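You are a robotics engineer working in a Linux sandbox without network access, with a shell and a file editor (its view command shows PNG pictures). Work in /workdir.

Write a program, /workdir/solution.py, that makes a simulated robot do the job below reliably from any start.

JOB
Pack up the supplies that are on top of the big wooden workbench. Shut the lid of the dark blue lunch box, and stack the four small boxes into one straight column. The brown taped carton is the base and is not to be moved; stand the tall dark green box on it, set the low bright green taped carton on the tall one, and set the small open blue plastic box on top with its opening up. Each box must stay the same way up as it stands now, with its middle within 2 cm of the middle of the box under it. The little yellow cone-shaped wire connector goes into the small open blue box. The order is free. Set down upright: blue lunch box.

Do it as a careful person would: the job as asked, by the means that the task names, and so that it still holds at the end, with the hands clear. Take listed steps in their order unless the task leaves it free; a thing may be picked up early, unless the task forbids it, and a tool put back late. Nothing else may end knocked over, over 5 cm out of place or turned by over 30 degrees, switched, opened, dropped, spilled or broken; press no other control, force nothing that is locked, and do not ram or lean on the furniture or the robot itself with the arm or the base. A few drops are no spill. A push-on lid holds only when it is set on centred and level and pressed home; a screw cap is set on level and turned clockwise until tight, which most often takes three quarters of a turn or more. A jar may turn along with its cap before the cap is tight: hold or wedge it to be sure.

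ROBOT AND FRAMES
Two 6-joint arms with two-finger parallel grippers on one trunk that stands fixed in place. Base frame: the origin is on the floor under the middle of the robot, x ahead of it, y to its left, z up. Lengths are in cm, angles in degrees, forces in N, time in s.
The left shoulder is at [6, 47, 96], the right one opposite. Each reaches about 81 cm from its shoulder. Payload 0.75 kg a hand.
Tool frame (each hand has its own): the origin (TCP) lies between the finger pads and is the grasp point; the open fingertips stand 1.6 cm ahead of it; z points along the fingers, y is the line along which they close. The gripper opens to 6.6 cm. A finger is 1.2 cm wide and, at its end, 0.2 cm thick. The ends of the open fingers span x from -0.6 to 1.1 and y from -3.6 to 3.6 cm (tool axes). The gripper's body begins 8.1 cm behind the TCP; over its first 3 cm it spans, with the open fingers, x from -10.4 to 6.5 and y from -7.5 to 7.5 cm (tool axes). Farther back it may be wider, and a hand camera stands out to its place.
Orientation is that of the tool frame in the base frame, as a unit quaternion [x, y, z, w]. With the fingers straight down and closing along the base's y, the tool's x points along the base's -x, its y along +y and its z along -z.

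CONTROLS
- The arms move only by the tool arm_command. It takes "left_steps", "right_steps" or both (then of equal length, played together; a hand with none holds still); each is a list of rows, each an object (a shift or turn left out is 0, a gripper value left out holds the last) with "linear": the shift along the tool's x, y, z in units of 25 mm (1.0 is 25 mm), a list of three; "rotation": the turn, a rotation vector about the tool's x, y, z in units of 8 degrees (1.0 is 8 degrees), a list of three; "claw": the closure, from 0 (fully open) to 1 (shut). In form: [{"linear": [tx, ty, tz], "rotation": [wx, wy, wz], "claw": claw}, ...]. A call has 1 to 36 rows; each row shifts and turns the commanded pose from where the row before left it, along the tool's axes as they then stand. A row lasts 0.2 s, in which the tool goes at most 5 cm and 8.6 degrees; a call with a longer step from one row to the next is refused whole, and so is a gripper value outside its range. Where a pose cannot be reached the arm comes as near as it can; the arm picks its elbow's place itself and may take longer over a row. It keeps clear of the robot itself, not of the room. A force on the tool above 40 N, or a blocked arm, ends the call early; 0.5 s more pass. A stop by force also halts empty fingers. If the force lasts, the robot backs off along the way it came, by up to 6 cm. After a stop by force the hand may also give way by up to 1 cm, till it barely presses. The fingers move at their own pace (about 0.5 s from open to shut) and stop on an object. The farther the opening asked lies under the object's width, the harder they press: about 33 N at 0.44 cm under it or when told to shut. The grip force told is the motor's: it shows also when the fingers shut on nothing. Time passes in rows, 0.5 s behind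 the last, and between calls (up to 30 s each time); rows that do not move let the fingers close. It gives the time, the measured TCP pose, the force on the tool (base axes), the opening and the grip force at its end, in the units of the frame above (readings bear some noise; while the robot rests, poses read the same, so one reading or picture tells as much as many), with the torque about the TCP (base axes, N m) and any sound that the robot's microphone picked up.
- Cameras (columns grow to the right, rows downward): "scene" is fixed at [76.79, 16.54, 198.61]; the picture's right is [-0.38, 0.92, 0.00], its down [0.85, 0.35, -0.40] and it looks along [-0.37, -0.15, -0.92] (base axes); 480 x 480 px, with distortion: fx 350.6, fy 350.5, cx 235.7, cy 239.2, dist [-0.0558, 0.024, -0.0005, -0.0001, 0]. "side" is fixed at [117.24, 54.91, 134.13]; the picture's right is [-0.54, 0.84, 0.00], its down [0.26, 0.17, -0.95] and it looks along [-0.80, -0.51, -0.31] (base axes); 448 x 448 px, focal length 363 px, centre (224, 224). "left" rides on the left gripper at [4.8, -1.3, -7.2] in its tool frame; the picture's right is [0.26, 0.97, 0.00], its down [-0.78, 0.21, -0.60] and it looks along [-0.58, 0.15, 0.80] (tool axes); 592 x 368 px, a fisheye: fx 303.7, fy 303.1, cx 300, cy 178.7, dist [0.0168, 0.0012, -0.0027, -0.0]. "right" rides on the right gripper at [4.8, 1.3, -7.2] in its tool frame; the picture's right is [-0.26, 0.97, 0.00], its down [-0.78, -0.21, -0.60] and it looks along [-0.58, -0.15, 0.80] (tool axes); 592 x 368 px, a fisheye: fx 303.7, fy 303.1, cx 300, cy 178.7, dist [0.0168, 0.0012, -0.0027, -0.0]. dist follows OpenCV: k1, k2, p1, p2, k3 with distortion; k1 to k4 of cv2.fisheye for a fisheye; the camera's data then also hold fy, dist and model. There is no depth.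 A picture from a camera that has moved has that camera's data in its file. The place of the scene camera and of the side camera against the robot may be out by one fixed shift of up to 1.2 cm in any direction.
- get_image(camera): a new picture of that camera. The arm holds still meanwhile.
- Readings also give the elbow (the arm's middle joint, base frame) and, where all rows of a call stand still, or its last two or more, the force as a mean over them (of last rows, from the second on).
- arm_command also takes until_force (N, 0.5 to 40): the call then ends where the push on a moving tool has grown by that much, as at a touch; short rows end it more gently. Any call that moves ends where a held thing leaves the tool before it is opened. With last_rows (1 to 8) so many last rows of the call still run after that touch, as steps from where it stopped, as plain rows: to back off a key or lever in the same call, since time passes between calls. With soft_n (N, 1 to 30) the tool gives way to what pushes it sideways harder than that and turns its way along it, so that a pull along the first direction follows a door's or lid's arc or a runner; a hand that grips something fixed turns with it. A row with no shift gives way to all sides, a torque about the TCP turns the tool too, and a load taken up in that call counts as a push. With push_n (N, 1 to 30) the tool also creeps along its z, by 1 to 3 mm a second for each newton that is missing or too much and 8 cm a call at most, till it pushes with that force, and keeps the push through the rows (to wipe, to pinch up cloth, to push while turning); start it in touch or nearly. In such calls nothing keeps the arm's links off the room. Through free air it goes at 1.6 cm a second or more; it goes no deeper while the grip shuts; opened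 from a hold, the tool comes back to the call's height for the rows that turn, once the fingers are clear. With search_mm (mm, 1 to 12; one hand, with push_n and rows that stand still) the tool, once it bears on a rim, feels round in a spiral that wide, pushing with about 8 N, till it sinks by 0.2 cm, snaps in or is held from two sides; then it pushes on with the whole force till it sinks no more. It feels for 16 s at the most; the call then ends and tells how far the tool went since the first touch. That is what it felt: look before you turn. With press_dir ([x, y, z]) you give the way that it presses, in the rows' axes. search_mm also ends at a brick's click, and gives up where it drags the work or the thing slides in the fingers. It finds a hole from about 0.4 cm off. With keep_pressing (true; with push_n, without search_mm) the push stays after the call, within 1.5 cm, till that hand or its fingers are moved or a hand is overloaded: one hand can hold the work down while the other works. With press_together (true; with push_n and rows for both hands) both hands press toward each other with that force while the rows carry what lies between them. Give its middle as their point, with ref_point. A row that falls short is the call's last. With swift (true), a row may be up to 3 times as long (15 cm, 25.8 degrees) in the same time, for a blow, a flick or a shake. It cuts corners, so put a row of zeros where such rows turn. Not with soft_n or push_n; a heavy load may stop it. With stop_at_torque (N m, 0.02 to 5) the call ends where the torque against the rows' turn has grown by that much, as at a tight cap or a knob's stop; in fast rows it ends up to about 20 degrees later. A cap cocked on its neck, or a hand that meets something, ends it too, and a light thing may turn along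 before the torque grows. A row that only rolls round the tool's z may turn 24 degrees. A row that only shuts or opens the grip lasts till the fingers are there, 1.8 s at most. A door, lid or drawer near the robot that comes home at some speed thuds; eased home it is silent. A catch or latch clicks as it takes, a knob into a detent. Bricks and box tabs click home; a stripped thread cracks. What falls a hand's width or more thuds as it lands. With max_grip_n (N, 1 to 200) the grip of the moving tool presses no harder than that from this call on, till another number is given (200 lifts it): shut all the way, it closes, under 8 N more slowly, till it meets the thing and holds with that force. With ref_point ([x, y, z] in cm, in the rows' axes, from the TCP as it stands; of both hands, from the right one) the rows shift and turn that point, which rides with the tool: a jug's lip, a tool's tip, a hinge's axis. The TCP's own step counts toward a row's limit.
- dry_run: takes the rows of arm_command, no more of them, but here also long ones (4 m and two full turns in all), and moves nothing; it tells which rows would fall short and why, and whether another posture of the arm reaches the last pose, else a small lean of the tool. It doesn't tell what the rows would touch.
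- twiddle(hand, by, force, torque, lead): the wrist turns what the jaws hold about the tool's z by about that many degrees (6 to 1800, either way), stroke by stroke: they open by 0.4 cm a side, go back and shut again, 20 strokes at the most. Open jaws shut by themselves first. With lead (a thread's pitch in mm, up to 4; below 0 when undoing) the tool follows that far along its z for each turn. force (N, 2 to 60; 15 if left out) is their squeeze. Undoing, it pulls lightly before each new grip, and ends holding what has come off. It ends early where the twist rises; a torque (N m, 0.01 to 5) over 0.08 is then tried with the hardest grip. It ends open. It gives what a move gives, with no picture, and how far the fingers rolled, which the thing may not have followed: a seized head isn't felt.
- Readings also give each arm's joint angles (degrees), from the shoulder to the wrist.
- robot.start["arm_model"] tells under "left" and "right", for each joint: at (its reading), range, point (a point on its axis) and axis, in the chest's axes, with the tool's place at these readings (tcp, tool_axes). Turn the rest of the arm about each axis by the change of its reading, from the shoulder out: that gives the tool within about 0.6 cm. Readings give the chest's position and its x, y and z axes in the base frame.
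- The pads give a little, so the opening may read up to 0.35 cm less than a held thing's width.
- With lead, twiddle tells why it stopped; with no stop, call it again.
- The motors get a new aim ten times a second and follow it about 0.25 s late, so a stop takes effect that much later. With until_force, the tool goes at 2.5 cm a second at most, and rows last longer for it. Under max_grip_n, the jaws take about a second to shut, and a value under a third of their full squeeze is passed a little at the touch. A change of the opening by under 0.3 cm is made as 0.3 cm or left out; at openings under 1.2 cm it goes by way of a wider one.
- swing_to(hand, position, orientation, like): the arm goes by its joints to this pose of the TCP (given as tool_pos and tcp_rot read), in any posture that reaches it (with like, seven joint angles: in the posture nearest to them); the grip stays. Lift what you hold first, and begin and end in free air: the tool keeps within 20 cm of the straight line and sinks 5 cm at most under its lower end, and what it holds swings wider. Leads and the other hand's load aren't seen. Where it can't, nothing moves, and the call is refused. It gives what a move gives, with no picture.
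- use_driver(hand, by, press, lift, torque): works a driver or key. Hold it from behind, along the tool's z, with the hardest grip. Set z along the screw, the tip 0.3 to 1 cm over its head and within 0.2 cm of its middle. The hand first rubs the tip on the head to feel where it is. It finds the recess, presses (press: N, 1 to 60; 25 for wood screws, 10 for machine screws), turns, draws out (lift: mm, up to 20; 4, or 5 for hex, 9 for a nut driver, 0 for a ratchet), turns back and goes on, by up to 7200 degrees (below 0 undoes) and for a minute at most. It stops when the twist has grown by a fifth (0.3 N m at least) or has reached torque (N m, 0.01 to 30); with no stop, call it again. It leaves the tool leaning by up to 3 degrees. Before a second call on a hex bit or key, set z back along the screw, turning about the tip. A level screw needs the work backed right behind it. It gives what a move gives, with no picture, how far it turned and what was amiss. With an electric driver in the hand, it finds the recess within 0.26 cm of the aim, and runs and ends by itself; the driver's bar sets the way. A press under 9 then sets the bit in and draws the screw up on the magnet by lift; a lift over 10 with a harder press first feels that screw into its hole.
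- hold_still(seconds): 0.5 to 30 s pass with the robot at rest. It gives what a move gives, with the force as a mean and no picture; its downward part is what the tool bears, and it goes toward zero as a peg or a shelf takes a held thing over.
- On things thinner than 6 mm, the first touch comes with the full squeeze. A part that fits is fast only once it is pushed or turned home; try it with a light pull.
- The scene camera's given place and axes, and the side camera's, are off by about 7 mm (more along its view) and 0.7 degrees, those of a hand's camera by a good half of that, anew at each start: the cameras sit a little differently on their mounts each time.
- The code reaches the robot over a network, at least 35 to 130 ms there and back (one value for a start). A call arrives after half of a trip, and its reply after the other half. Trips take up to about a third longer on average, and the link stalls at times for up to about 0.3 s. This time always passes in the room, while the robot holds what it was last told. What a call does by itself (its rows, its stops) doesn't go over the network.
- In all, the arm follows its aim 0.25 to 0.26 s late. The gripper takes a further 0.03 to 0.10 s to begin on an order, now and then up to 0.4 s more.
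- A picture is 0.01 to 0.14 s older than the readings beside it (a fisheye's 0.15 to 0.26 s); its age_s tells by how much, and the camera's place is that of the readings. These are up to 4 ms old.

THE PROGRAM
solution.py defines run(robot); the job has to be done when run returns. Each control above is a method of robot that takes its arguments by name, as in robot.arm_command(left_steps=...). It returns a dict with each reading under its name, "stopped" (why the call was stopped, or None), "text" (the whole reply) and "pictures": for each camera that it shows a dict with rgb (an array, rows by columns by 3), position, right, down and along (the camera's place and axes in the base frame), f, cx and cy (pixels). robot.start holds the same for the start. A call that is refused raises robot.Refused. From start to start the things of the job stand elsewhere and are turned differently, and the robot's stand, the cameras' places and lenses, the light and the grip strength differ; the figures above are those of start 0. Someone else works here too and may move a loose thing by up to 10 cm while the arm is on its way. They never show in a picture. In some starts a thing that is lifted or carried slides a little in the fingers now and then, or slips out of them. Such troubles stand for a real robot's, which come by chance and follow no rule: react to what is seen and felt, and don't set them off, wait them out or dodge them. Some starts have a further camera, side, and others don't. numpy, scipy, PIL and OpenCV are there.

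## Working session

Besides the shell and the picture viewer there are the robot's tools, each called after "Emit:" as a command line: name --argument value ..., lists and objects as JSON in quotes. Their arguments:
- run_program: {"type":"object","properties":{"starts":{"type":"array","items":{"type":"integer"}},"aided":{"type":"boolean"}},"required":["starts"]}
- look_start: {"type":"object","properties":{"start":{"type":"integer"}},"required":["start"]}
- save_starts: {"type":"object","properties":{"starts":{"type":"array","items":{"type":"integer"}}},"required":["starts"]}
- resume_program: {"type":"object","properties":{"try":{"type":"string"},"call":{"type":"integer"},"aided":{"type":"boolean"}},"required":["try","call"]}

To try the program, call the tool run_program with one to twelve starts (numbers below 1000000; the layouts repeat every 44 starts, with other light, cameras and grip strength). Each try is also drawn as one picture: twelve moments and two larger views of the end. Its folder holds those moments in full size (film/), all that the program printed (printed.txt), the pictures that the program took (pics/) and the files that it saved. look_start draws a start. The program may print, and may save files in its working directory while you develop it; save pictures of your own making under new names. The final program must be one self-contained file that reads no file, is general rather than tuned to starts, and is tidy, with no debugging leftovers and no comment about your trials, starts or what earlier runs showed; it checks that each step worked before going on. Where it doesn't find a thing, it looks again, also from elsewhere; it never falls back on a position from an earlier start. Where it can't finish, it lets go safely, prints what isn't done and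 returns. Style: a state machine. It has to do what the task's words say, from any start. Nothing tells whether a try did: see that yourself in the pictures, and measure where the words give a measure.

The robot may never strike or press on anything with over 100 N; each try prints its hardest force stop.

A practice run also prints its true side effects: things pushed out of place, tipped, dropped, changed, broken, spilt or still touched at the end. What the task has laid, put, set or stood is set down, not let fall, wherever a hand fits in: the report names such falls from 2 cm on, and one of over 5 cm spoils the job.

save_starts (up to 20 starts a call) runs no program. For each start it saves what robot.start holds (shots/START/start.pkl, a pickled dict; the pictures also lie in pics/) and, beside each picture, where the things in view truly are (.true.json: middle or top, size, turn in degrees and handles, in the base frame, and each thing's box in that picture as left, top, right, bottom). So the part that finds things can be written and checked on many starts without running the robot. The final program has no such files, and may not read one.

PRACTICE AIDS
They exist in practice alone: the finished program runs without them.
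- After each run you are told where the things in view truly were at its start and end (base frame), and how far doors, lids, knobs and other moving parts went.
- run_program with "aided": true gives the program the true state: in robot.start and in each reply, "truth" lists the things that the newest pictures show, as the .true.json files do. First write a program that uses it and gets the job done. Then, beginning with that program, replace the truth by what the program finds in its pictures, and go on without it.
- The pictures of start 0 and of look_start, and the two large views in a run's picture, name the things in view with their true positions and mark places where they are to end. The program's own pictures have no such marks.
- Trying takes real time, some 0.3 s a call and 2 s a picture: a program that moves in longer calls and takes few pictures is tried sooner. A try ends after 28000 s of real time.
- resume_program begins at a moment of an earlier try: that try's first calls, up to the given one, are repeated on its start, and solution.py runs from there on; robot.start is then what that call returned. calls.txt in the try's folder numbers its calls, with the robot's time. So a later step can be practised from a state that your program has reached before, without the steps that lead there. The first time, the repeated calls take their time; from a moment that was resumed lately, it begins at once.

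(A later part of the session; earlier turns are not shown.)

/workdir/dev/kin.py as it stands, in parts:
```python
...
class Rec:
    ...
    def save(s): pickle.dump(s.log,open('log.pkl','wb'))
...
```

View /workdir/runs/051_start147/film.png

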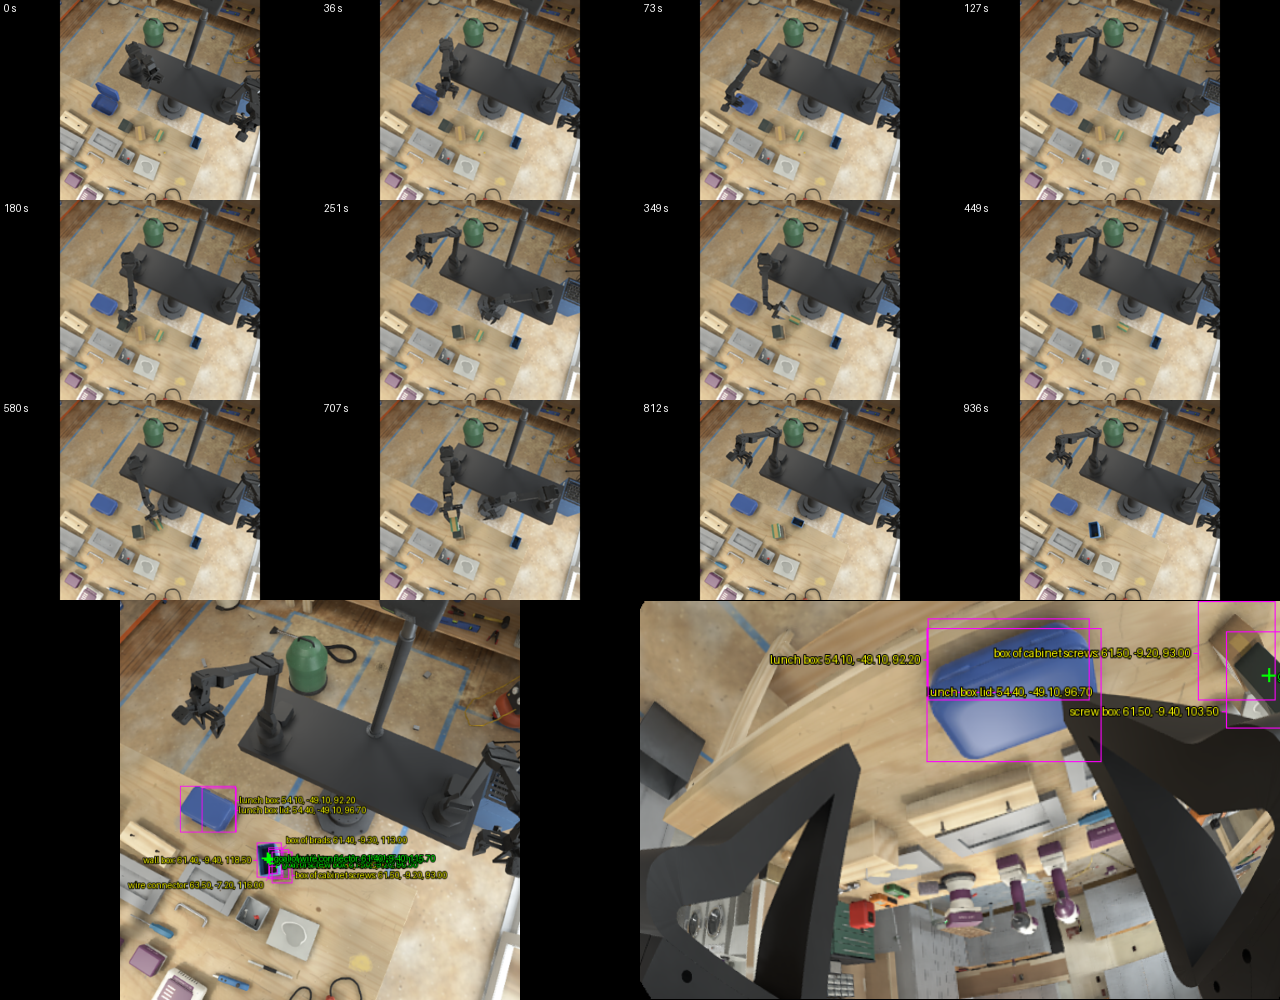

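```bash
cd /workdir/runs; ls 051_start153 051_start153/pics | head -80; grep -n "get_image" 051_start153/calls.txt | head -50
```

```text
051_start153:
calls.txt
film
film.png
pics
printed.txt
solution.py

051_start153/pics:
000_left.json
000_left.png
000_right.json
000_right.png
000_scene.json
000_scene.png
000_side.json
000_side.png
006_scene.json
006_scene.png
010_left.json
010_left.png
019_right.json
019_right.png
028_scene.json
028_scene.png
049_scene.json
049_scene.png
054_left.json
054_left.png
057_left.json
057_left.png
062_left.json
062_left.png
067_left.json
067_left.png
105_scene.json
105_scene.png
109_left.json
109_left.png
117_left.json
117_left.png
122_left.json
122_left.png
152_left.json
152_left.png
160_left.json
160_left.png
168_left.json
168_left.png
178_left.json
178_left.png
179_left.json
179_left.png
181_scene.json
181_scene.png
188_left.json
188_left.png
189_left.json
189_left.png
195_scene.json
195_scene.png
198_left.json
198_left.png
203_right.json
203_right.png
207_right.json
207_right.png
210_right.json
210_right.png
215_right.json
215_right.png
223_left.json
223_left.png
224_left.json
224_left.png
226_left.json
226_left.png
229_left.json
229_left.png
233_left.json
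5:5 8.4 s get_image
8:8 20.7 s get_image
15:15 31.6 s get_image
21:21 48.4 s get_image
38:38 82.8 s get_image
41:41 107.6 s get_image
44:44 113.0 s get_image
48:48 119.1 s get_image
52:52 124.5 s get_image
84:84 185.7 s get_image
87:87 210.5 s get_image
94:94 219.3 s get_image
99:99 223.2 s get_image
127:127 254.4 s get_image
134:134 261.5 s get_image
142:142 268.9 s get_image
151:151 283.0 s get_image
152:152 283.6 s get_image
154:154 287.6 s get_image
161:161 298.7 s get_image
162:162 299.4 s get_image
167:167 305.7 s get_image
170:170 313.2 s get_image
174:174 322.6 s get_image
178:178 332.7 s get_image
181:181 339.3 s get_image
185:185 345.2 s get_image
192:192 368.0 s get_image
193:193 368.8 s get_image
195:195 372.1 s get_image
198:198 377.0 s get_image
201:201 383.2 s get_image
204:204 394.6 s get_image
207:207 403.9 s get_image
210:210 411.0 s get_image
212:212 422.8 s get_image
215:215 430.2 s get_image
222:222 442.1 s get_image
228:228 454.9 s get_image
231:231 463.0 s get_image
235:235 471.0 s get_image
271:271 514.5 s get_image
272:272 518.6 s get_image
278:278 526.3 s get_image
283:283 536.8 s get_image
286:286 546.2 s get_image
292:292 563.9 s get_image
295:295 572.4 s get_image
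298:298 579.5 s get_image
302:302 585.9 s get_image
```

```bash
cd /workdir/runs; ls 051_start155/pics | grep png | tr '\n' ' '; python3 - <<'E'
from PIL import Image
ims=[Image.open(f'/workdir/runs/051_start153/pics/{n}_left.png') for n in ('168','179','189')]
W=Image.new('RGB',(592*2,368*2))
for i,m in enumerate(ims): W.paste(m,(592*(i%2),368*(i//2)))
W.save('/workdir/dev/m1.png')
E
```

```text
000_left.png 000_right.png 000_scene.png 000_side.png 006_scene.png 010_left.png 015_right.png 021_scene.png 039_scene.png 043_left.png 047_left.png 050_left.png 091_scene.png 095_left.png 098_left.png 101_left.png 152_left.png 157_left.png 160_left.png 170_left.png 171_left.png 173_scene.png 176_left.png 177_left.png 180_scene.png 183_left.png 188_right.png 192_right.png 196_right.png 198_right.png 210_left.png 211_left.png 216_left.png 220_left.png 223_left.png 230_scene.png 233_left.png 236_left.png 239_left.png 268_scene.png 271_right.png 274_right.png 278_right.png 303_left.png 304_left.png 315_left.png 320_left.png 332_left.png 335_scene.png 343_right.png 351_right.png 354_right.png 384_left.png 385_left.png 393_left.png 401_left.png 409_left.png 412_scene.png 415_left.png 416_left.png 420_right.png 421_right.png 
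```

View /workdir/dev/m1.png

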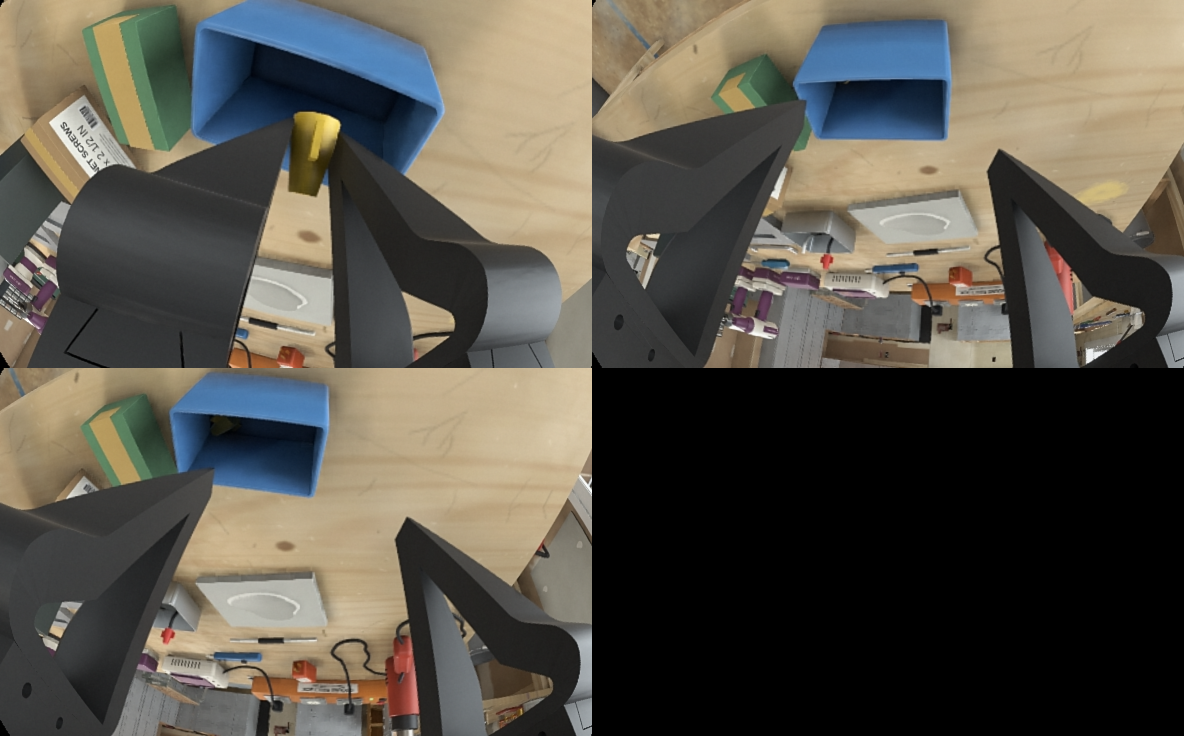

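Emit:
run_program --starts '[156,157,158,159,160,161,162,163,164,165]'

```text
start 156: the program ran to its end; ended at 465 s after 138 calls; force stops 0; side effects: none; picture: runs/052_start156/film.png
truly, at the start (base frame, cm): lunch box lid middle [42.8, -29.0, 101.0], turned to 105.0 degrees (shut 0.0, open 105.0); screw box middle [48.9, -5.5, 97.5], turned 0.0 degrees; box of cabinet screws middle [49.4, 5.8, 93.0], turned -122.0 degrees; box of brads middle [53.1, 17.0, 92.0], turned 0.0 degrees; wall box middle [50.6, 42.1, 93.5], turned 0.0 degrees; wire connector middle [56.8, 35.6, 91.2], turned -36.0 degrees; lunch box middle [54.0, -29.0, 92.1], turned 90.0 degrees
truly, at the end (base frame, cm): lunch box lid middle [54.3, -29.0, 96.7], turned to -0.0 degrees (shut 0.0, open 105.0); screw box middle [48.9, -5.5, 97.5], turned 0.0 degrees; box of cabinet screws middle [49.4, 5.8, 93.0], turned -122.0 degrees; box of brads middle [53.1, 17.0, 92.0], turned 0.0 degrees; wall box middle [50.6, 42.1, 93.5], turned 0.0 degrees; wire connector middle [49.1, 41.5, 91.0], turned -30.0 degrees; lunch box middle [54.0, -29.0, 92.2], turned 90.0 degrees
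truly, parts that move: lunch box lid turns from 0 (shut) to 105 (open) degrees: 105 at the start, -0 to 105 on the way, -0 at the end; hanging cleat first screw slides from 0 (shut) to 18 (open) mm: 0 at the start, 0 to 0 on the way, 0 at the end; hanging cleat second screw slides from 0 (shut) to 18 (open) mm: 0 at the start, 0 to 0 on the way, 0 at the end
PLAN: no arm can take the tall dark green box to the column
PLAN: no arm can take the tall dark green box to the column
PLAN: no arm can take the tall dark green box to the column
PLAN: no arm can take the tall dark green box to the column
PLAN: no arm can take the tall dark green box to the column
PLAN: no arm can take the tall dark green box to the column
PLAN: no arm can take the tall dark green box to the column
Not done: the tall dark green box is not on the column; the bright green carton is not on the column; the open blue box is not on the column

start 157: the program ran to its end; ended at 505 s after 243 calls; force stops 0; side effects: none; picture: runs/052_start157/film.png
truly, at the start (base frame, cm): lunch box lid middle [42.8, -29.0, 101.0], turned to 105.0 degrees (shut 0.0, open 105.0); screw box middle [62.7, -7.3, 97.5], turned 0.0 degrees; box of cabinet screws middle [53.5, 6.6, 93.0], turned -120.0 degrees; box of brads middle [53.0, 21.3, 92.0], turned 0.0 degrees; wall box middle [49.0, 54.0, 93.5], turned 0.0 degrees; wire connector middle [61.9, 23.8, 91.2], turned 158.0 degrees; lunch box middle [54.0, -29.0, 92.1], turned 90.0 degrees
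truly, at the end (base frame, cm): lunch box lid middle [54.1, -29.0, 96.7], turned to -0.0 degrees (shut 0.0, open 105.0); screw box middle [53.4, 6.4, 103.4], turned 61.0 degrees; box of cabinet screws middle [53.5, 6.6, 93.0], turned -120.0 degrees; box of brads middle [53.3, 6.6, 112.9], turned -59.0 degrees; wall box middle [53.4, 6.7, 118.4], turned -48.0 degrees; wire connector middle [51.9, 7.2, 115.9], turned 151.0 degrees; lunch box middle [53.9, -29.0, 92.2], turned 90.0 degrees
truly, parts that move: lunch box lid turns from 0 (shut) to 105 (open) degrees: 105 at the start, -0 to 105 on the way, -0 at the end; hanging cleat first screw slides from 0 (shut) to 18 (open) mm: 0 at the start, 0 to 0 on the way, 0 at the end; hanging cleat second screw slides from 0 (shut) to 18 (open) mm: 0 at the start, 0 to 0 on the way, 0 at the end
The job is done.

start 158: the program ran to its end; ended at 921 s after 563 calls; force stops 23, the hardest at 40 N; side effects: none; picture: runs/052_start158/film.png
truly, at the start (base frame, cm): lunch box lid middle [42.8, -39.0, 101.0], turned to 105.0 degrees (shut 0.0, open 105.0); screw box middle [64.8, -12.8, 97.5], turned 0.0 degrees; box of cabinet screws middle [61.8, -0.6, 93.0], turned 125.0 degrees; box of brads middle [59.8, 11.7, 92.0], turned 0.0 degrees; wall box middle [57.1, 28.0, 93.5], turned 0.0 degrees; wire connector middle [54.0, 18.5, 91.2], turned -13.0 degrees
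truly, at the end (base frame, cm): lunch box lid middle [54.3, -39.0, 96.7], turned to -0.0 degrees (shut 0.0, open 105.0); screw box middle [61.7, -0.6, 103.5], turned 50.0 degrees; box of cabinet screws middle [61.8, -0.6, 93.0], turned 125.0 degrees; box of brads middle [62.0, -0.9, 113.0], turned 35.0 degrees; wall box middle [61.9, -1.1, 118.5], turned 36.0 degrees; wire connector middle [62.9, 0.8, 116.0], turned -31.0 degrees; lunch box middle [54.0, -39.0, 92.2], turned 90.0 degrees
truly, parts that move: lunch box lid turns from 0 (shut) to 105 (open) degrees: 105 at the start, -0 to 105 on the way, -0 at the end; hanging cleat first screw slides from 0 (shut) to 18 (open) mm: 0 at the start, 0 to 0 on the way, 0 at the end; hanging cleat second screw slides from 0 (shut) to 18 (open) mm: 0 at the start, 0 to 0 on the way, 0 at the end
STACK: the right arm stopped: stopped (right hand): the force on the tool passed its limit at 40 N (the readings are from after the stop); the commanded pose is now the measured one
The job is done.

start 159: the program ran to its end; ended at 645 s after 275 calls; force stops 0; side effects: none; picture: runs/052_start159/film.png
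truly, at the start (base frame, cm): lunch box lid middle [42.8, -39.0, 101.0], turned to 105.0 degrees (shut 0.0, open 105.0); screw box middle [49.4, -12.7, 97.5], turned 0.0 degrees; box of cabinet screws middle [50.0, -2.0, 93.0], turned -110.0 degrees; box of brads middle [55.1, 16.6, 92.0], turned 0.0 degrees; wall box middle [53.0, 41.3, 93.5], turned 0.0 degrees; wire connector middle [56.5, 9.7, 91.2], turned 82.0 degrees
truly, at the end (base frame, cm): lunch box lid middle [54.4, -39.0, 96.7], turned to -0.0 degrees (shut 0.0, open 105.0); screw box middle [50.1, -1.9, 103.5], turned 70.0 degrees; box of cabinet screws middle [50.0, -2.0, 93.0], turned -110.0 degrees; box of brads middle [50.0, -1.7, 113.0], turned -44.0 degrees; wall box middle [49.9, -1.7, 118.5], turned -46.0 degrees; wire connector middle [51.4, -2.6, 116.0], turned -144.0 degrees; lunch box middle [54.1, -39.0, 92.2], turned 90.0 degrees
truly, parts that move: lunch box lid turns from 0 (shut) to 105 (open) degrees: 105 at the start, -0 to 105 on the way, -0 at the end; hanging cleat first screw slides from 0 (shut) to 18 (open) mm: 0 at the start, 0 to 0 on the way, 0 at the end; hanging cleat second screw slides from 0 (shut) to 18 (open) mm: 0 at the start, 0 to 0 on the way, 0 at the end
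PICK: the wire connector does not show in front of the fingers
STOW: the wire connector slipped out of the fingers
The job is done.

start 160: the program ran to its end; ended at 563 s after 274 calls; force stops 0; side effects: none; picture: runs/052_start160/film.png
truly, at the start (base frame, cm): lunch box lid middle [42.8, -39.0, 101.0], turned to 105.0 degrees (shut 0.0, open 105.0); screw box middle [51.0, -17.0, 97.5], turned 0.0 degrees; box of cabinet screws middle [51.6, -0.3, 93.0], turned 107.0 degrees; box of brads middle [56.9, 10.2, 92.0], turned 0.0 degrees; wall box middle [54.9, 36.1, 93.5], turned 0.0 degrees; wire connector middle [48.2, 21.8, 91.2], turned 126.0 degrees; lunch box middle [54.0, -39.0, 92.1], turned 90.0 degrees
truly, at the end (base frame, cm): lunch box lid middle [54.1, -39.0, 96.7], turned to -0.0 degrees (shut 0.0, open 105.0); screw box middle [51.7, -0.6, 103.5], turned 85.0 degrees; box of cabinet screws middle [51.6, -0.3, 93.0], turned 107.0 degrees; box of brads middle [51.7, -0.4, 113.0], turned -51.0 degrees; wall box middle [51.9, -0.1, 118.5], turned -49.0 degrees; wire connector middle [53.2, -2.1, 116.0], turned -143.0 degrees; lunch box middle [53.8, -39.0, 92.2], turned 90.0 degrees
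truly, parts that move: lunch box lid turns from 0 (shut) to 105 (open) degrees: 105 at the start, -0 to 105 on the way, -0 at the end; hanging cleat first screw slides from 0 (shut) to 18 (open) mm: 0 at the start, 0 to 0 on the way, 0 at the end; hanging cleat second screw slides from 0 (shut) to 18 (open) mm: 0 at the start, 0 to 0 on the way, 0 at the end; voltage pen power button slides from 0 (shut) to 3 (open) mm: -0 at the start, -0 to -0 on the way, -0 at the end
The job is done.

start 161: the program ran to its end; ended at 863 s after 379 calls; force stops 0; side effects: none; picture: runs/052_start161/film.png
truly, at the start (base frame, cm): lunch box lid middle [42.8, -29.0, 101.0], turned to 105.0 degrees (shut 0.0, open 105.0); screw box middle [60.0, -2.6, 97.5], turned 0.0 degrees; box of cabinet screws middle [54.3, 13.7, 93.0], turned -90.0 degrees; box of brads middle [58.7, 24.3, 92.0], turned 0.0 degrees; wall box middle [50.6, 44.2, 93.5], turned 0.0 degrees; wire connector middle [61.6, 37.5, 91.2], turned 65.0 degrees; lunch box middle [54.0, -29.0, 92.1], turned 90.0 degrees
truly, at the end (base frame, cm): lunch box lid middle [54.4, -28.9, 96.7], turned to -0.0 degrees (shut 0.0, open 105.0); screw box middle [54.0, 13.6, 103.5], turned -85.0 degrees; box of cabinet screws middle [54.3, 13.7, 93.0], turned -90.0 degrees; box of brads middle [54.2, 14.3, 113.0], turned -85.0 degrees; wall box middle [54.0, 14.3, 118.5], turned -46.0 degrees; wire connector middle [52.4, 15.9, 116.0], turned 6.0 degrees; lunch box middle [54.1, -28.9, 92.2], turned 90.0 degrees
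truly, parts that move: lunch box lid turns from 0 (shut) to 105 (open) degrees: 105 at the start, -0 to 105 on the way, -0 at the end; hanging cleat first screw slides from 0 (shut) to 18 (open) mm: 0 at the start, 0 to 0 on the way, 0 at the end; hanging cleat second screw slides from 0 (shut) to 18 (open) mm: 0 at the start, 0 to 0 on the way, 0 at the end; heat gun switch turns from 0 (shut) to 50 (open) degrees: -0 at the start, -0 to -0 on the way, -0 at the end; voltage pen power button slides from 0 (shut) to 3 (open) mm: -0 at the start, -0 to -0 on the way, -0 at the end
PICK: the bright green carton slipped out of the fingers
The job is done.

start 162: the program ran to its end; ended at 784 s after 402 calls; force stops 0; side effects: none; picture: runs/052_start162/film.png
truly, at the start (base frame, cm): lunch box lid middle [42.8, -29.0, 101.0], turned to 105.0 degrees (shut 0.0, open 105.0); screw box middle [61.9, -8.9, 97.5], turned 0.0 degrees; box of cabinet screws middle [63.6, 4.7, 93.0], turned 170.0 degrees; box of brads middle [60.1, 28.5, 92.0], turned 0.0 degrees; wall box middle [49.8, 48.0, 93.5], turned 0.0 degrees; wire connector middle [48.0, 38.7, 91.2], turned 51.0 degrees; lunch box middle [54.0, -29.0, 92.1], turned 90.0 degrees
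truly, at the end (base frame, cm): lunch box lid middle [54.2, -29.0, 96.7], turned to -0.0 degrees (shut 0.0, open 105.0); screw box middle [63.5, 4.8, 103.5], turned 155.0 degrees; box of cabinet screws middle [63.6, 4.7, 93.0], turned 170.0 degrees; box of brads middle [63.3, 4.8, 113.0], turned -33.0 degrees; wall box middle [63.2, 4.8, 118.5], turned -34.0 degrees; wire connector middle [63.2, 4.6, 116.6], turned 47.0 degrees; lunch box middle [53.9, -29.0, 92.2], turned 90.0 degrees
truly, parts that move: lunch box lid turns from 0 (shut) to 105 (open) degrees: 105 at the start, -0 to 105 on the way, -0 at the end; hanging cleat first screw slides from 0 (shut) to 18 (open) mm: 0 at the start, 0 to 0 on the way, 0 at the end; hanging cleat second screw slides from 0 (shut) to 18 (open) mm: 0 at the start, 0 to 0 on the way, 0 at the end; nailing block first nail slides from 0 (shut) to 25 (open) mm: 0 at the start, 0 to 0 on the way, 0 at the end
PICK: the wire connector does not show in front of the fingers
The job is done.

start 163: the program ran to its end; ended at 771 s after 364 calls; force stops 0; side effects: none; picture: runs/052_start163/film.png
truly, at the start (base frame, cm): lunch box lid middle [42.8, -44.0, 101.0], turned to 105.0 degrees (shut 0.0, open 105.0); screw box middle [54.5, -23.2, 97.5], turned 0.0 degrees; box of cabinet screws middle [58.5, -5.3, 93.0], turned 167.0 degrees; box of brads middle [62.6, 13.0, 92.0], turned 0.0 degrees; wall box middle [57.5, 39.5, 93.5], turned 0.0 degrees; wire connector middle [60.4, 21.4, 91.2], turned 153.0 degrees; lunch box middle [54.0, -44.0, 92.1], turned 90.0 degrees
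truly, at the end (base frame, cm): lunch box lid middle [54.1, -44.0, 96.7], turned to -0.0 degrees (shut 0.0, open 105.0); screw box middle [58.3, -5.2, 103.5], turned 9.0 degrees; box of cabinet screws middle [58.5, -5.3, 93.0], turned 167.0 degrees; box of brads middle [58.2, -5.3, 113.0], turned 24.0 degrees; wall box middle [58.2, -5.5, 118.5], turned 33.0 degrees; wire connector middle [61.3, -4.4, 116.0], turned 94.0 degrees; lunch box middle [53.8, -44.0, 92.2], turned 90.0 degrees
truly, parts that move: lunch box lid turns from 0 (shut) to 105 (open) degrees: 105 at the start, -0 to 105 on the way, -0 at the end; hanging cleat first screw slides from 0 (shut) to 18 (open) mm: 0 at the start, 0 to 0 on the way, 0 at the end; hanging cleat second screw slides from 0 (shut) to 18 (open) mm: 0 at the start, 0 to 0 on the way, 0 at the end
PICK: the bright green carton does not show in front of the fingers
The job is done.

start 164: the program ran to its end; ended at 674 s after 350 calls; force stops 0; side effects: none; picture: runs/052_start164/film.png
truly, at the start (base frame, cm): lunch box lid middle [42.8, -44.0, 101.0], turned to 105.0 degrees (shut 0.0, open 105.0); screw box middle [64.7, -23.9, 97.5], turned 0.0 degrees; box of cabinet screws middle [56.2, -8.9, 93.0], turned -49.0 degrees; box of brads middle [49.1, 20.7, 92.0], turned 0.0 degrees; wall box middle [57.9, 32.7, 93.5], turned 0.0 degrees; wire connector middle [51.3, 14.5, 91.2], turned 126.0 degrees
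truly, at the end (base frame, cm): lunch box lid middle [54.1, -44.0, 96.7], turned to -0.0 degrees (shut 0.0, open 105.0); screw box middle [56.1, -8.8, 103.4], turned -11.0 degrees; box of cabinet screws middle [56.2, -8.9, 93.0], turned -49.0 degrees; box of brads middle [56.2, -9.1, 112.9], turned 19.0 degrees; wall box middle [56.2, -9.4, 118.4], turned 19.0 degrees; wire connector middle [58.5, -8.3, 115.9], turned 75.0 degrees; lunch box middle [53.9, -44.0, 92.2], turned 90.0 degrees
truly, parts that move: lunch box lid turns from 0 (shut) to 105 (open) degrees: 105 at the start, -0 to 105 on the way, -0 at the end; hanging cleat first screw slides from 0 (shut) to 18 (open) mm: 0 at the start, 0 to 0 on the way, 0 at the end
The job is done.

start 165: the program ran to its end; ended at 674 s after 385 calls; force stops 0; side effects: none; picture: runs/052_start165/film.png
truly, at the start (base frame, cm): lunch box lid middle [42.8, -39.0, 101.0], turned to 105.0 degrees (shut 0.0, open 105.0); screw box middle [63.3, -19.9, 97.5], turned 0.0 degrees; box of cabinet screws middle [58.8, -3.0, 93.0], turned 111.0 degrees; box of brads middle [60.4, 18.7, 92.0], turned 0.0 degrees; wall box middle [55.7, 34.1, 93.5], turned 0.0 degrees; wire connector middle [61.9, 13.3, 91.2], turned -118.0 degrees
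truly, at the end (base frame, cm): lunch box lid middle [54.2, -39.0, 96.7], turned to -0.0 degrees (shut 0.0, open 105.0); screw box middle [58.8, -3.3, 103.5], turned 66.0 degrees; box of cabinet screws middle [58.8, -3.0, 93.0], turned 111.0 degrees; box of brads middle [58.9, -3.7, 113.0], turned 43.0 degrees; wall box middle [58.9, -3.8, 118.5], turned 44.0 degrees; wire connector middle [60.4, -4.0, 116.0], turned 179.0 degrees; lunch box middle [53.9, -39.0, 92.2], turned 90.0 degrees
truly, parts that move: lunch box lid turns from 0 (shut) to 105 (open) degrees: 105 at the start, -0 to 105 on the way, -0 at the end; hanging cleat first screw slides from 0 (shut) to 18 (open) mm: 0 at the start, 0 to 0 on the way, 0 at the end; hanging cleat second screw slides from 0 (shut) to 18 (open) mm: 0 at the start, 0 to 0 on the way, 0 at the end
The job is done.
```

Emit:
run_program --starts '[166,167,168,169,170,171,172,173,174,175]'

```text
start 166: the program ran to its end; ended at 626 s after 387 calls; force stops 8, the hardest at 40 N; side effects: none; picture: runs/053_start166/film.png
truly, at the start (base frame, cm): lunch box lid middle [42.8, -29.0, 101.0], turned to 105.0 degrees (shut 0.0, open 105.0); screw box middle [54.5, -8.8, 97.5], turned 0.0 degrees; box of cabinet screws middle [66.2, 5.6, 93.0], turned -126.0 degrees; box of brads middle [57.6, 21.3, 92.0], turned 0.0 degrees; wall box middle [59.4, 38.0, 93.5], turned 0.0 degrees; wire connector middle [49.8, 18.5, 91.2], turned 117.0 degrees; lunch box middle [54.0, -29.0, 92.1], turned 90.0 degrees
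truly, at the end (base frame, cm): lunch box lid middle [54.4, -29.0, 96.7], turned to -0.0 degrees (shut 0.0, open 105.0); screw box middle [66.2, 5.1, 103.5], turned 159.0 degrees; box of cabinet screws middle [66.2, 5.6, 93.0], turned -126.0 degrees; box of brads middle [66.1, 5.4, 113.0], turned -35.0 degrees; wall box middle [66.1, 5.7, 118.5], turned -35.0 degrees; wire connector middle [67.6, 4.4, 116.6], turned 171.0 degrees; lunch box middle [54.2, -29.0, 92.2], turned 90.0 degrees
truly, parts that move: lunch box lid turns from 0 (shut) to 105 (open) degrees: 105 at the start, -0 to 105 on the way, -0 at the end; hanging cleat first screw slides from 0 (shut) to 18 (open) mm: 0 at the start, 0 to 0 on the way, 0 at the end; hanging cleat second screw slides from 0 (shut) to 18 (open) mm: 0 at the start, 0 to 0 on the way, 0 at the end
The job is done.

start 167: the program ran to its end; ended at 605 s after 319 calls; force stops 0; side effects: none; picture: runs/053_start167/film.png
truly, at the start (base frame, cm): lunch box lid middle [42.8, -49.0, 101.0], turned to 105.0 degrees (shut 0.0, open 105.0); screw box middle [67.1, -20.3, 97.5], turned 0.0 degrees; box of cabinet screws middle [61.5, -6.0, 93.0], turned 87.0 degrees; box of brads middle [48.4, 3.1, 92.0], turned 0.0 degrees; wall box middle [66.0, 30.2, 93.5], turned 0.0 degrees
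truly, at the end (base frame, cm): lunch box lid middle [54.1, -49.0, 96.7], turned to -0.0 degrees (shut 0.0, open 105.0); screw box middle [61.3, -6.1, 103.5], turned 50.0 degrees; box of cabinet screws middle [61.5, -6.0, 93.0], turned 87.0 degrees; box of brads middle [61.3, -6.4, 113.0], turned 42.0 degrees; wall box middle [61.4, -6.6, 118.5], turned -137.0 degrees; wire connector middle [61.5, -7.0, 116.0], turned 55.0 degrees; lunch box middle [53.9, -49.0, 92.2], turned 90.0 degrees
truly, parts that move: lunch box lid turns from 0 (shut) to 105 (open) degrees: 105 at the start, -0 to 105 on the way, -0 at the end; heat gun switch turns from 0 (shut) to 50 (open) degrees: -0 at the start, -0 to -0 on the way, -0 at the end; hanging cleat first screw slides from 0 (shut) to 18 (open) mm: 0 at the start, 0 to 0 on the way, 0 at the end
The job is done.

start 168: the program ran to its end; ended at 540 s after 295 calls; force stops 0; side effects: none; picture: runs/053_start168/film.png
truly, at the start (base frame, cm): lunch box lid middle [42.8, -39.0, 101.0], turned to 105.0 degrees (shut 0.0, open 105.0); screw box middle [61.5, -10.0, 97.5], turned 0.0 degrees; box of cabinet screws middle [57.5, 0.8, 93.0], turned 165.0 degrees; box of brads middle [60.3, 9.9, 92.0], turned 0.0 degrees; wall box middle [61.4, 37.8, 93.5], turned 0.0 degrees; wire connector middle [56.5, 32.3, 91.2], turned 96.0 degrees; lunch box middle [54.0, -39.0, 92.1], turned 90.0 degrees
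truly, at the end (base frame, cm): lunch box lid middle [53.9, -39.0, 96.7], turned to -0.0 degrees (shut 0.0, open 105.0); screw box middle [57.5, 0.8, 103.5], turned 30.0 degrees; box of cabinet screws middle [57.5, 0.8, 93.0], turned 165.0 degrees; box of brads middle [57.5, 0.9, 113.0], turned -39.0 degrees; wall box middle [57.5, 1.0, 118.5], turned -39.0 degrees; wire connector middle [60.2, -0.4, 116.0], turned 48.0 degrees; lunch box middle [53.7, -39.0, 92.2], turned 90.0 degrees
truly, parts that move: lunch box lid turns from 0 (shut) to 105 (open) degrees: 105 at the start, -0 to 105 on the way, -0 at the end; hanging cleat first screw slides from 0 (shut) to 18 (open) mm: 0 at the start, 0 to 0 on the way, 0 at the end; hanging cleat second screw slides from 0 (shut) to 18 (open) mm: 0 at the start, 0 to 0 on the way, 0 at the end; heat gun switch turns from 0 (shut) to 50 (open) degrees: -0 at the start, -0 to -0 on the way, -0 at the end
The job is done.

start 169: the program ran to its end; ended at 750 s after 480 calls; force stops 2, the hardest at 40 N; side effects: none; picture: runs/053_start169/film.png
truly, at the start (base frame, cm): lunch box lid middle [47.8, -44.0, 101.0], turned to 105.0 degrees (shut 0.0, open 105.0); screw box middle [66.4, -20.2, 97.5], turned 0.0 degrees; box of cabinet screws middle [66.5, -7.4, 93.0], turned 35.0 degrees; box of brads middle [56.5, 7.9, 92.0], turned 0.0 degrees; wall box middle [68.5, 37.2, 93.5], turned 0.0 degrees; wire connector middle [61.5, 23.5, 91.2], turned 77.0 degrees
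truly, at the end (base frame, cm): lunch box lid middle [59.4, -44.0, 96.7], turned to -0.0 degrees (shut 0.0, open 105.0); screw box middle [66.4, -7.5, 103.5], turned 43.0 degrees; box of cabinet screws middle [66.5, -7.4, 93.0], turned 35.0 degrees; box of brads middle [66.3, -7.8, 113.0], turned 36.0 degrees; wall box middle [66.4, -8.2, 118.5], turned 35.0 degrees; wire connector middle [67.3, -6.8, 116.6], turned 37.0 degrees; lunch box middle [59.2, -44.0, 92.2], turned 90.0 degrees
truly, parts that move: lunch box lid turns from 0 (shut) to 105 (open) degrees: 105 at the start, -0 to 105 on the way, -0 at the end; heat gun switch turns from 0 (shut) to 50 (open) degrees: -0 at the start, -0 to -0 on the way, -0 at the end; hanging cleat first screw slides from 0 (shut) to 18 (open) mm: 0 at the start, 0 to 0 on the way, 0 at the end
The job is done.

start 170: the program ran to its end; ended at 551 s after 301 calls; force stops 0; side effects: none; picture: runs/053_start170/film.png
truly, at the start (base frame, cm): lunch box lid middle [42.8, -29.0, 101.0], turned to 105.0 degrees (shut 0.0, open 105.0); screw box middle [57.2, -0.2, 97.5], turned 0.0 degrees; box of cabinet screws middle [59.1, 10.3, 93.0], turned 13.0 degrees; box of brads middle [58.0, 25.0, 92.0], turned 0.0 degrees; wall box middle [64.2, 34.1, 93.5], turned 0.0 degrees; wire connector middle [49.9, 43.8, 91.2], turned 48.0 degrees; lunch box middle [54.0, -29.0, 92.1], turned 90.0 degrees
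truly, at the end (base frame, cm): lunch box lid middle [54.1, -29.0, 96.7], turned to -0.0 degrees (shut 0.0, open 105.0); screw box middle [59.0, 10.1, 103.5], turned 6.0 degrees; box of cabinet screws middle [59.1, 10.3, 93.0], turned 13.0 degrees; box of brads middle [59.1, 10.4, 113.0], turned -16.0 degrees; wall box middle [59.2, 10.6, 118.5], turned -31.0 degrees; wire connector middle [62.4, 9.8, 116.0], turned 92.0 degrees; lunch box middle [53.9, -29.0, 92.2], turned 90.0 degrees
truly, parts that move: lunch box lid turns from 0 (shut) to 105 (open) degrees: 105 at the start, -0 to 105 on the way, -0 at the end; hanging cleat first screw slides from 0 (shut) to 18 (open) mm: 0 at the start, 0 to 0 on the way, 0 at the end; hanging cleat second screw slides from 0 (shut) to 18 (open) mm: 0 at the start, 0 to 0 on the way, 0 at the end; heat gun switch turns from 0 (shut) to 50 (open) degrees: -0 at the start, -0 to -0 on the way, -0 at the end
STOW: the wire connector slipped out of the fingers
The job is done.

start 171: the program ran to its end; ended at 657 s after 349 calls; force stops 0; side effects: none; picture: runs/053_start171/film.png
truly, at the start (base frame, cm): lunch box lid middle [42.8, -49.0, 101.0], turned to 105.0 degrees (shut 0.0, open 105.0); screw box middle [66.3, -23.1, 97.5], turned 0.0 degrees; box of cabinet screws middle [54.9, -7.4, 93.0], turned 17.0 degrees; box of brads middle [66.1, 8.6, 92.0], turned 0.0 degrees; wall box middle [49.5, 29.8, 93.5], turned 0.0 degrees; wire connector middle [46.1, 1.5, 91.2], turned 93.0 degrees
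truly, at the end (base frame, cm): lunch box lid middle [54.1, -49.0, 96.7], turned to -0.0 degrees (shut 0.0, open 105.0); screw box middle [54.8, -7.4, 103.5], turned 16.0 degrees; box of cabinet screws middle [54.9, -7.4, 93.0], turned 17.0 degrees; box of brads middle [54.7, -7.5, 113.0], turned 17.0 degrees; wall box middle [54.6, -7.6, 118.5], turned 24.0 degrees; wire connector middle [55.1, -8.3, 116.6], turned -89.0 degrees; lunch box middle [53.9, -49.0, 92.2], turned 90.0 degrees
truly, parts that move: lunch box lid turns from 0 (shut) to 105 (open) degrees: 105 at the start, -0 to 105 on the way, -0 at the end; hanging cleat first screw slides from 0 (shut) to 18 (open) mm: 0 at the start, 0 to 0 on the way, 0 at the end; hanging cleat second screw slides from 0 (shut) to 18 (open) mm: 0 at the start, 0 to 0 on the way, 0 at the end; voltage pen power button slides from 0 (shut) to 3 (open) mm: -0 at the start, -0 to -0 on the way, -0 at the end; heat gun switch turns from 0 (shut) to 50 (open) degrees: -0 at the start, -0 to -0 on the way, -0 at the end
The job is done.

start 172: the program ran to its end; ended at 709 s after 437 calls; force stops 4, the hardest at 40 N; side effects: none; picture: runs/053_start172/film.png
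truly, at the start (base frame, cm): lunch box lid middle [47.8, -44.0, 101.0], turned to 105.0 degrees (shut 0.0, open 105.0); screw box middle [69.0, -25.1, 97.5], turned 0.0 degrees; box of cabinet screws middle [67.0, -14.7, 93.0], turned 28.0 degrees; box of brads middle [62.6, 11.2, 92.0], turned 0.0 degrees; wall box middle [55.8, 27.6, 93.5], turned 0.0 degrees; wire connector middle [51.3, 17.8, 91.2], turned -58.0 degrees
truly, at the end (base frame, cm): lunch box lid middle [59.0, -44.0, 96.7], turned to -0.0 degrees (shut 0.0, open 105.0); screw box middle [66.8, -14.9, 103.5], turned 28.0 degrees; box of cabinet screws middle [67.0, -14.7, 93.0], turned 28.0 degrees; box of brads middle [66.9, -15.0, 113.0], turned 26.0 degrees; wall box middle [67.0, -15.4, 118.5], turned 26.0 degrees; wire connector middle [69.2, -12.9, 116.0], turned 168.0 degrees; lunch box middle [58.7, -44.0, 92.2], turned 90.0 degrees
truly, parts that move: lunch box lid turns from 0 (shut) to 105 (open) degrees: 105 at the start, -0 to 105 on the way, -0 at the end; hanging cleat second screw slides from 0 (shut) to 18 (open) mm: 0 at the start, 0 to 0 on the way, 0 at the end; hanging cleat first screw slides from 0 (shut) to 18 (open) mm: 0 at the start, 0 to 0 on the way, 0 at the end
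The job is done.

start 173: the program ran to its end; ended at 943 s after 491 calls; force stops 9, the hardest at 40 N; side effects: none; picture: runs/053_start173/film.png
truly, at the start (base frame, cm): lunch box lid middle [47.8, -34.0, 101.0], turned to 105.0 degrees (shut 0.0, open 105.0); screw box middle [69.0, -10.6, 97.5], turned 0.0 degrees; box of cabinet screws middle [56.7, 15.6, 93.0], turned 82.0 degrees; box of brads middle [67.6, 17.8, 92.0], turned 0.0 degrees; wall box middle [57.5, 32.5, 93.5], turned 0.0 degrees; wire connector middle [70.5, 31.0, 91.2], turned -103.0 degrees; lunch box middle [59.0, -34.0, 92.1], turned 90.0 degrees
truly, at the end (base frame, cm): lunch box lid middle [59.1, -34.0, 96.7], turned to -0.0 degrees (shut 0.0, open 105.0); screw box middle [56.9, 15.8, 103.5], turned -75.0 degrees; box of cabinet screws middle [56.7, 15.6, 93.0], turned 82.0 degrees; box of brads middle [57.1, 16.0, 113.0], turned -68.0 degrees; wall box middle [57.2, 16.1, 118.5], turned -59.0 degrees; wire connector middle [59.9, 14.2, 116.0], turned 42.0 degrees
truly, parts that move: lunch box lid turns from 0 (shut) to 105 (open) degrees: 105 at the start, -0 to 105 on the way, -0 at the end; hanging cleat first screw slides from 0 (shut) to 18 (open) mm: 0 at the start, 0 to 0 on the way, 0 at the end; hanging cleat second screw slides from 0 (shut) to 18 (open) mm: 0 at the start, 0 to 0 on the way, 0 at the end; heat gun switch turns from 0 (shut) to 50 (open) degrees: -0 at the start, -0 to -0 on the way, -0 at the end; voltage pen power button slides from 0 (shut) to 3 (open) mm: -0 at the start, -0 to -0 on the way, -0 at the end
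The job is done.

start 174: the program ran to its end; ended at 563 s after 291 calls; force stops 0; side effects: none; picture: runs/053_start174/film.png
truly, at the start (base frame, cm): lunch box lid middle [42.8, -29.0, 101.0], turned to 105.0 degrees (shut 0.0, open 105.0); screw box middle [57.3, -4.4, 97.5], turned 0.0 degrees; box of cabinet screws middle [65.4, 13.6, 93.0], turned -145.0 degrees; box of brads middle [49.6, 17.5, 92.0], turned 0.0 degrees; wall box middle [52.2, 35.1, 93.5], turned 0.0 degrees; wire connector middle [67.3, 31.8, 91.2], turned -6.0 degrees; lunch box middle [54.0, -29.0, 92.1], turned 90.0 degrees
truly, at the end (base frame, cm): lunch box lid middle [54.5, -28.8, 96.7], turned to -0.0 degrees (shut 0.0, open 105.0); screw box middle [65.3, 13.3, 103.5], turned 177.0 degrees; box of cabinet screws middle [65.4, 13.6, 93.0], turned -145.0 degrees; box of brads middle [65.4, 13.7, 113.0], turned -25.0 degrees; wall box middle [65.4, 13.9, 118.5], turned -25.0 degrees; wire connector middle [63.4, 16.3, 116.0], turned 16.0 degrees; lunch box middle [54.2, -28.8, 92.2], turned 90.0 degrees
truly, parts that move: lunch box lid turns from 0 (shut) to 105 (open) degrees: 105 at the start, -0 to 105 on the way, -0 at the end; hanging cleat first screw slides from 0 (shut) to 18 (open) mm: 0 at the start, 0 to 0 on the way, 0 at the end; hanging cleat second screw slides from 0 (shut) to 18 (open) mm: 0 at the start, 0 to 0 on the way, 0 at the end; voltage pen power button slides from 0 (shut) to 3 (open) mm: -0 at the start, -0 to -0 on the way, -0 at the end; heat gun switch turns from 0 (shut) to 50 (open) degrees: -0 at the start, -0 to -0 on the way, -0 at the end; nailing block first nail slides from 0 (shut) to 25 (open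) mm: 0 at the start, 0 to 0 on the way, 0 at the end
The job is done.

start 175: the program ran to its end; ended at 482 s after 246 calls; force stops 0; side effects: none; picture: runs/053_start175/film.png
truly, at the start (base frame, cm): lunch box lid middle [42.8, -34.0, 101.0], turned to 105.0 degrees (shut 0.0, open 105.0); screw box middle [62.7, -4.7, 97.5], turned 0.0 degrees; box of cabinet screws middle [49.9, -4.9, 93.0], turned -5.0 degrees; box of brads middle [58.8, 14.3, 92.0], turned 0.0 degrees; wall box middle [57.4, 34.0, 93.5], turned 0.0 degrees; wire connector middle [57.2, 41.1, 91.2], turned -15.0 degrees; lunch box middle [54.0, -34.0, 92.1], turned 90.0 degrees
truly, at the end (base frame, cm): lunch box lid middle [54.2, -34.0, 96.7], turned to -0.0 degrees (shut 0.0, open 105.0); screw box middle [49.8, -4.7, 103.5], turned -6.0 degrees; box of cabinet screws middle [49.9, -4.9, 93.0], turned -5.0 degrees; box of brads middle [49.7, -4.6, 113.0], turned -41.0 degrees; wall box middle [49.9, -4.4, 118.5], turned -42.0 degrees; wire connector middle [50.1, -2.4, 116.6], turned -4.0 degrees; lunch box middle [53.9, -34.0, 92.2], turned 90.0 degrees
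truly, parts that move: lunch box lid turns from 0 (shut) to 105 (open) degrees: 105 at the start, -0 to 105 on the way, -0 at the end; hanging cleat first screw slides from 0 (shut) to 18 (open) mm: 0 at the start, 0 to 0 on the way, 0 at the end
The job is done.
```

```bash
cd /workdir/dev; cat vis.py | head -30; python3 c3.py 24,27; ls ../runs/052_start156/pics | grep png | tr '\n' ' '; ls ../runs | grep "start24$\|start68$"
```

```text
import sys,glob,pickle,json,time
exec(''.join(open(f).read() for f in sorted(glob.glob('/workdir/dev/parts/[1-8]*.py'))))
from cam import truth,tile,pose,fk
SHAPES={'screw box':plain_box((8.5,6,15),Paint.GLOSSY_DARK,.2),'wall box':plain_box((9.5,5.7,7),Paint.GLOSSY_BLUE,.25,.27),
 'box of brads':taped_carton((9,5,4),Paint.GREEN,Paint.GREEN_SIDE,2.45,1.83),'box of cabinet screws':taped_carton((11,7,6),Paint.BROWN,Paint.BROWN_SIDE,2.42,2.75)}
def tp(t): return pose_of(t['centre'],turn(2,t['yaw']))
def drawfit(im,f,sc=1,off=(0,0),col=(255,0,255)):
    rel=f.relative(f.state); eye=inverse(rel)[:3,3]
    for e in f.shape.edges:
        m,h=e.middle,e.half
        if max((eye-m)@a for a in e.faces)>0:
            uv=f.view.pixels(carry(rel,m+np.linspace(-1,1,9)[:,None]*h))
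            if np.abs(uv).max()<3000: cv2.polylines(im,[(((uv-off+.5)*sc-.5)*8).astype(np.int32)],False,col,1,cv2.LINE_AA,3)
def crop(f,size=300,text=''):
    uv=f.view.pixels(carry(f.relative(f.state),f.shape.points)); H,W=f.view.rgb.shape[:2]; uv=np.clip(uv,0,[W,H])
    lo,hi=uv.min(0),uv.max(0); h=int((hi-lo).max()*.62+5); c=((lo+hi)/2).astype(int)
    im=cv2.copyMakeBorder(f.view.rgb.astype(np.uint8),400,400,400,400,0)[c[1]-h+400:c[1]+h+400,c[0]-h+400:c[0]+h+400]
    im=cv2.resize(im,(size,size),interpolation=cv2.INTER_CUBIC); drawfit(im,f,size/(2*h),c-h)
    cv2.putText(im,text,(3,14),0,0.45,(255,255,255),3);cv2.putText(im,text,(3,14),0,0.45,(200,0,0),1); return im
def finger_mask(view,tool,w):
    for s in(-1,1):
        P=np.array([(.2+sx*(.5+.33*d),s*(w/2+o),1.6-d) for d in np.linspace(0,7.5,16) for sx in(-1,1) for o in(.13*d,.15+min(.42*d,3))])
        uv=view.pixels(carry(inverse(view.pose)@tool,P)).reshape(-1,4,2)
        for a,b in zip(uv[:-1],uv[1:]): cv2.fillConvexPoly(view.open,cv2.convexHull(np.r_[a,b].astype(np.int32)),0)
    view.open=cv2.erode(view.open,np.ones((15,15)))
24 L0.2 Wl p90 tip3.1 c2.8 | Tr p24 u0.0 q80>66 c0.0 | Bl p28 u3.6 q108>68 c7.2 | Ol p32 u0.0 q133>61 c0.8 27s
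27 L0.1 Tr p12 u0.0 q102>86 c0.0 | Bl p28 u0.0 q98>58 c1.9 | Wl p40 tip3.1 c3.7 | Ol p20 u1.3 q136>61 c1.0 2s
000_left.png 000_right.png 000_scene.png 000_side.png 013_scene.png 017_left.png 023_right.png 029_scene.png 057_scene.png 061_left.png 069_left.png 073_left.png 087_left.png 090_left.png 092_left.png 100_left.png 101_left.png 105_scene.png 106_scene.png 109_left.png 114_right.png 117_scene.png 120_left.png 125_right.png 127_scene.png 130_left.png 135_right.png 137_scene.png 140_left.png 144_right.png 147_scene.png 150_left.png 155_right.png 157_scene.png 160_left.png 164_right.png 034_start24
```

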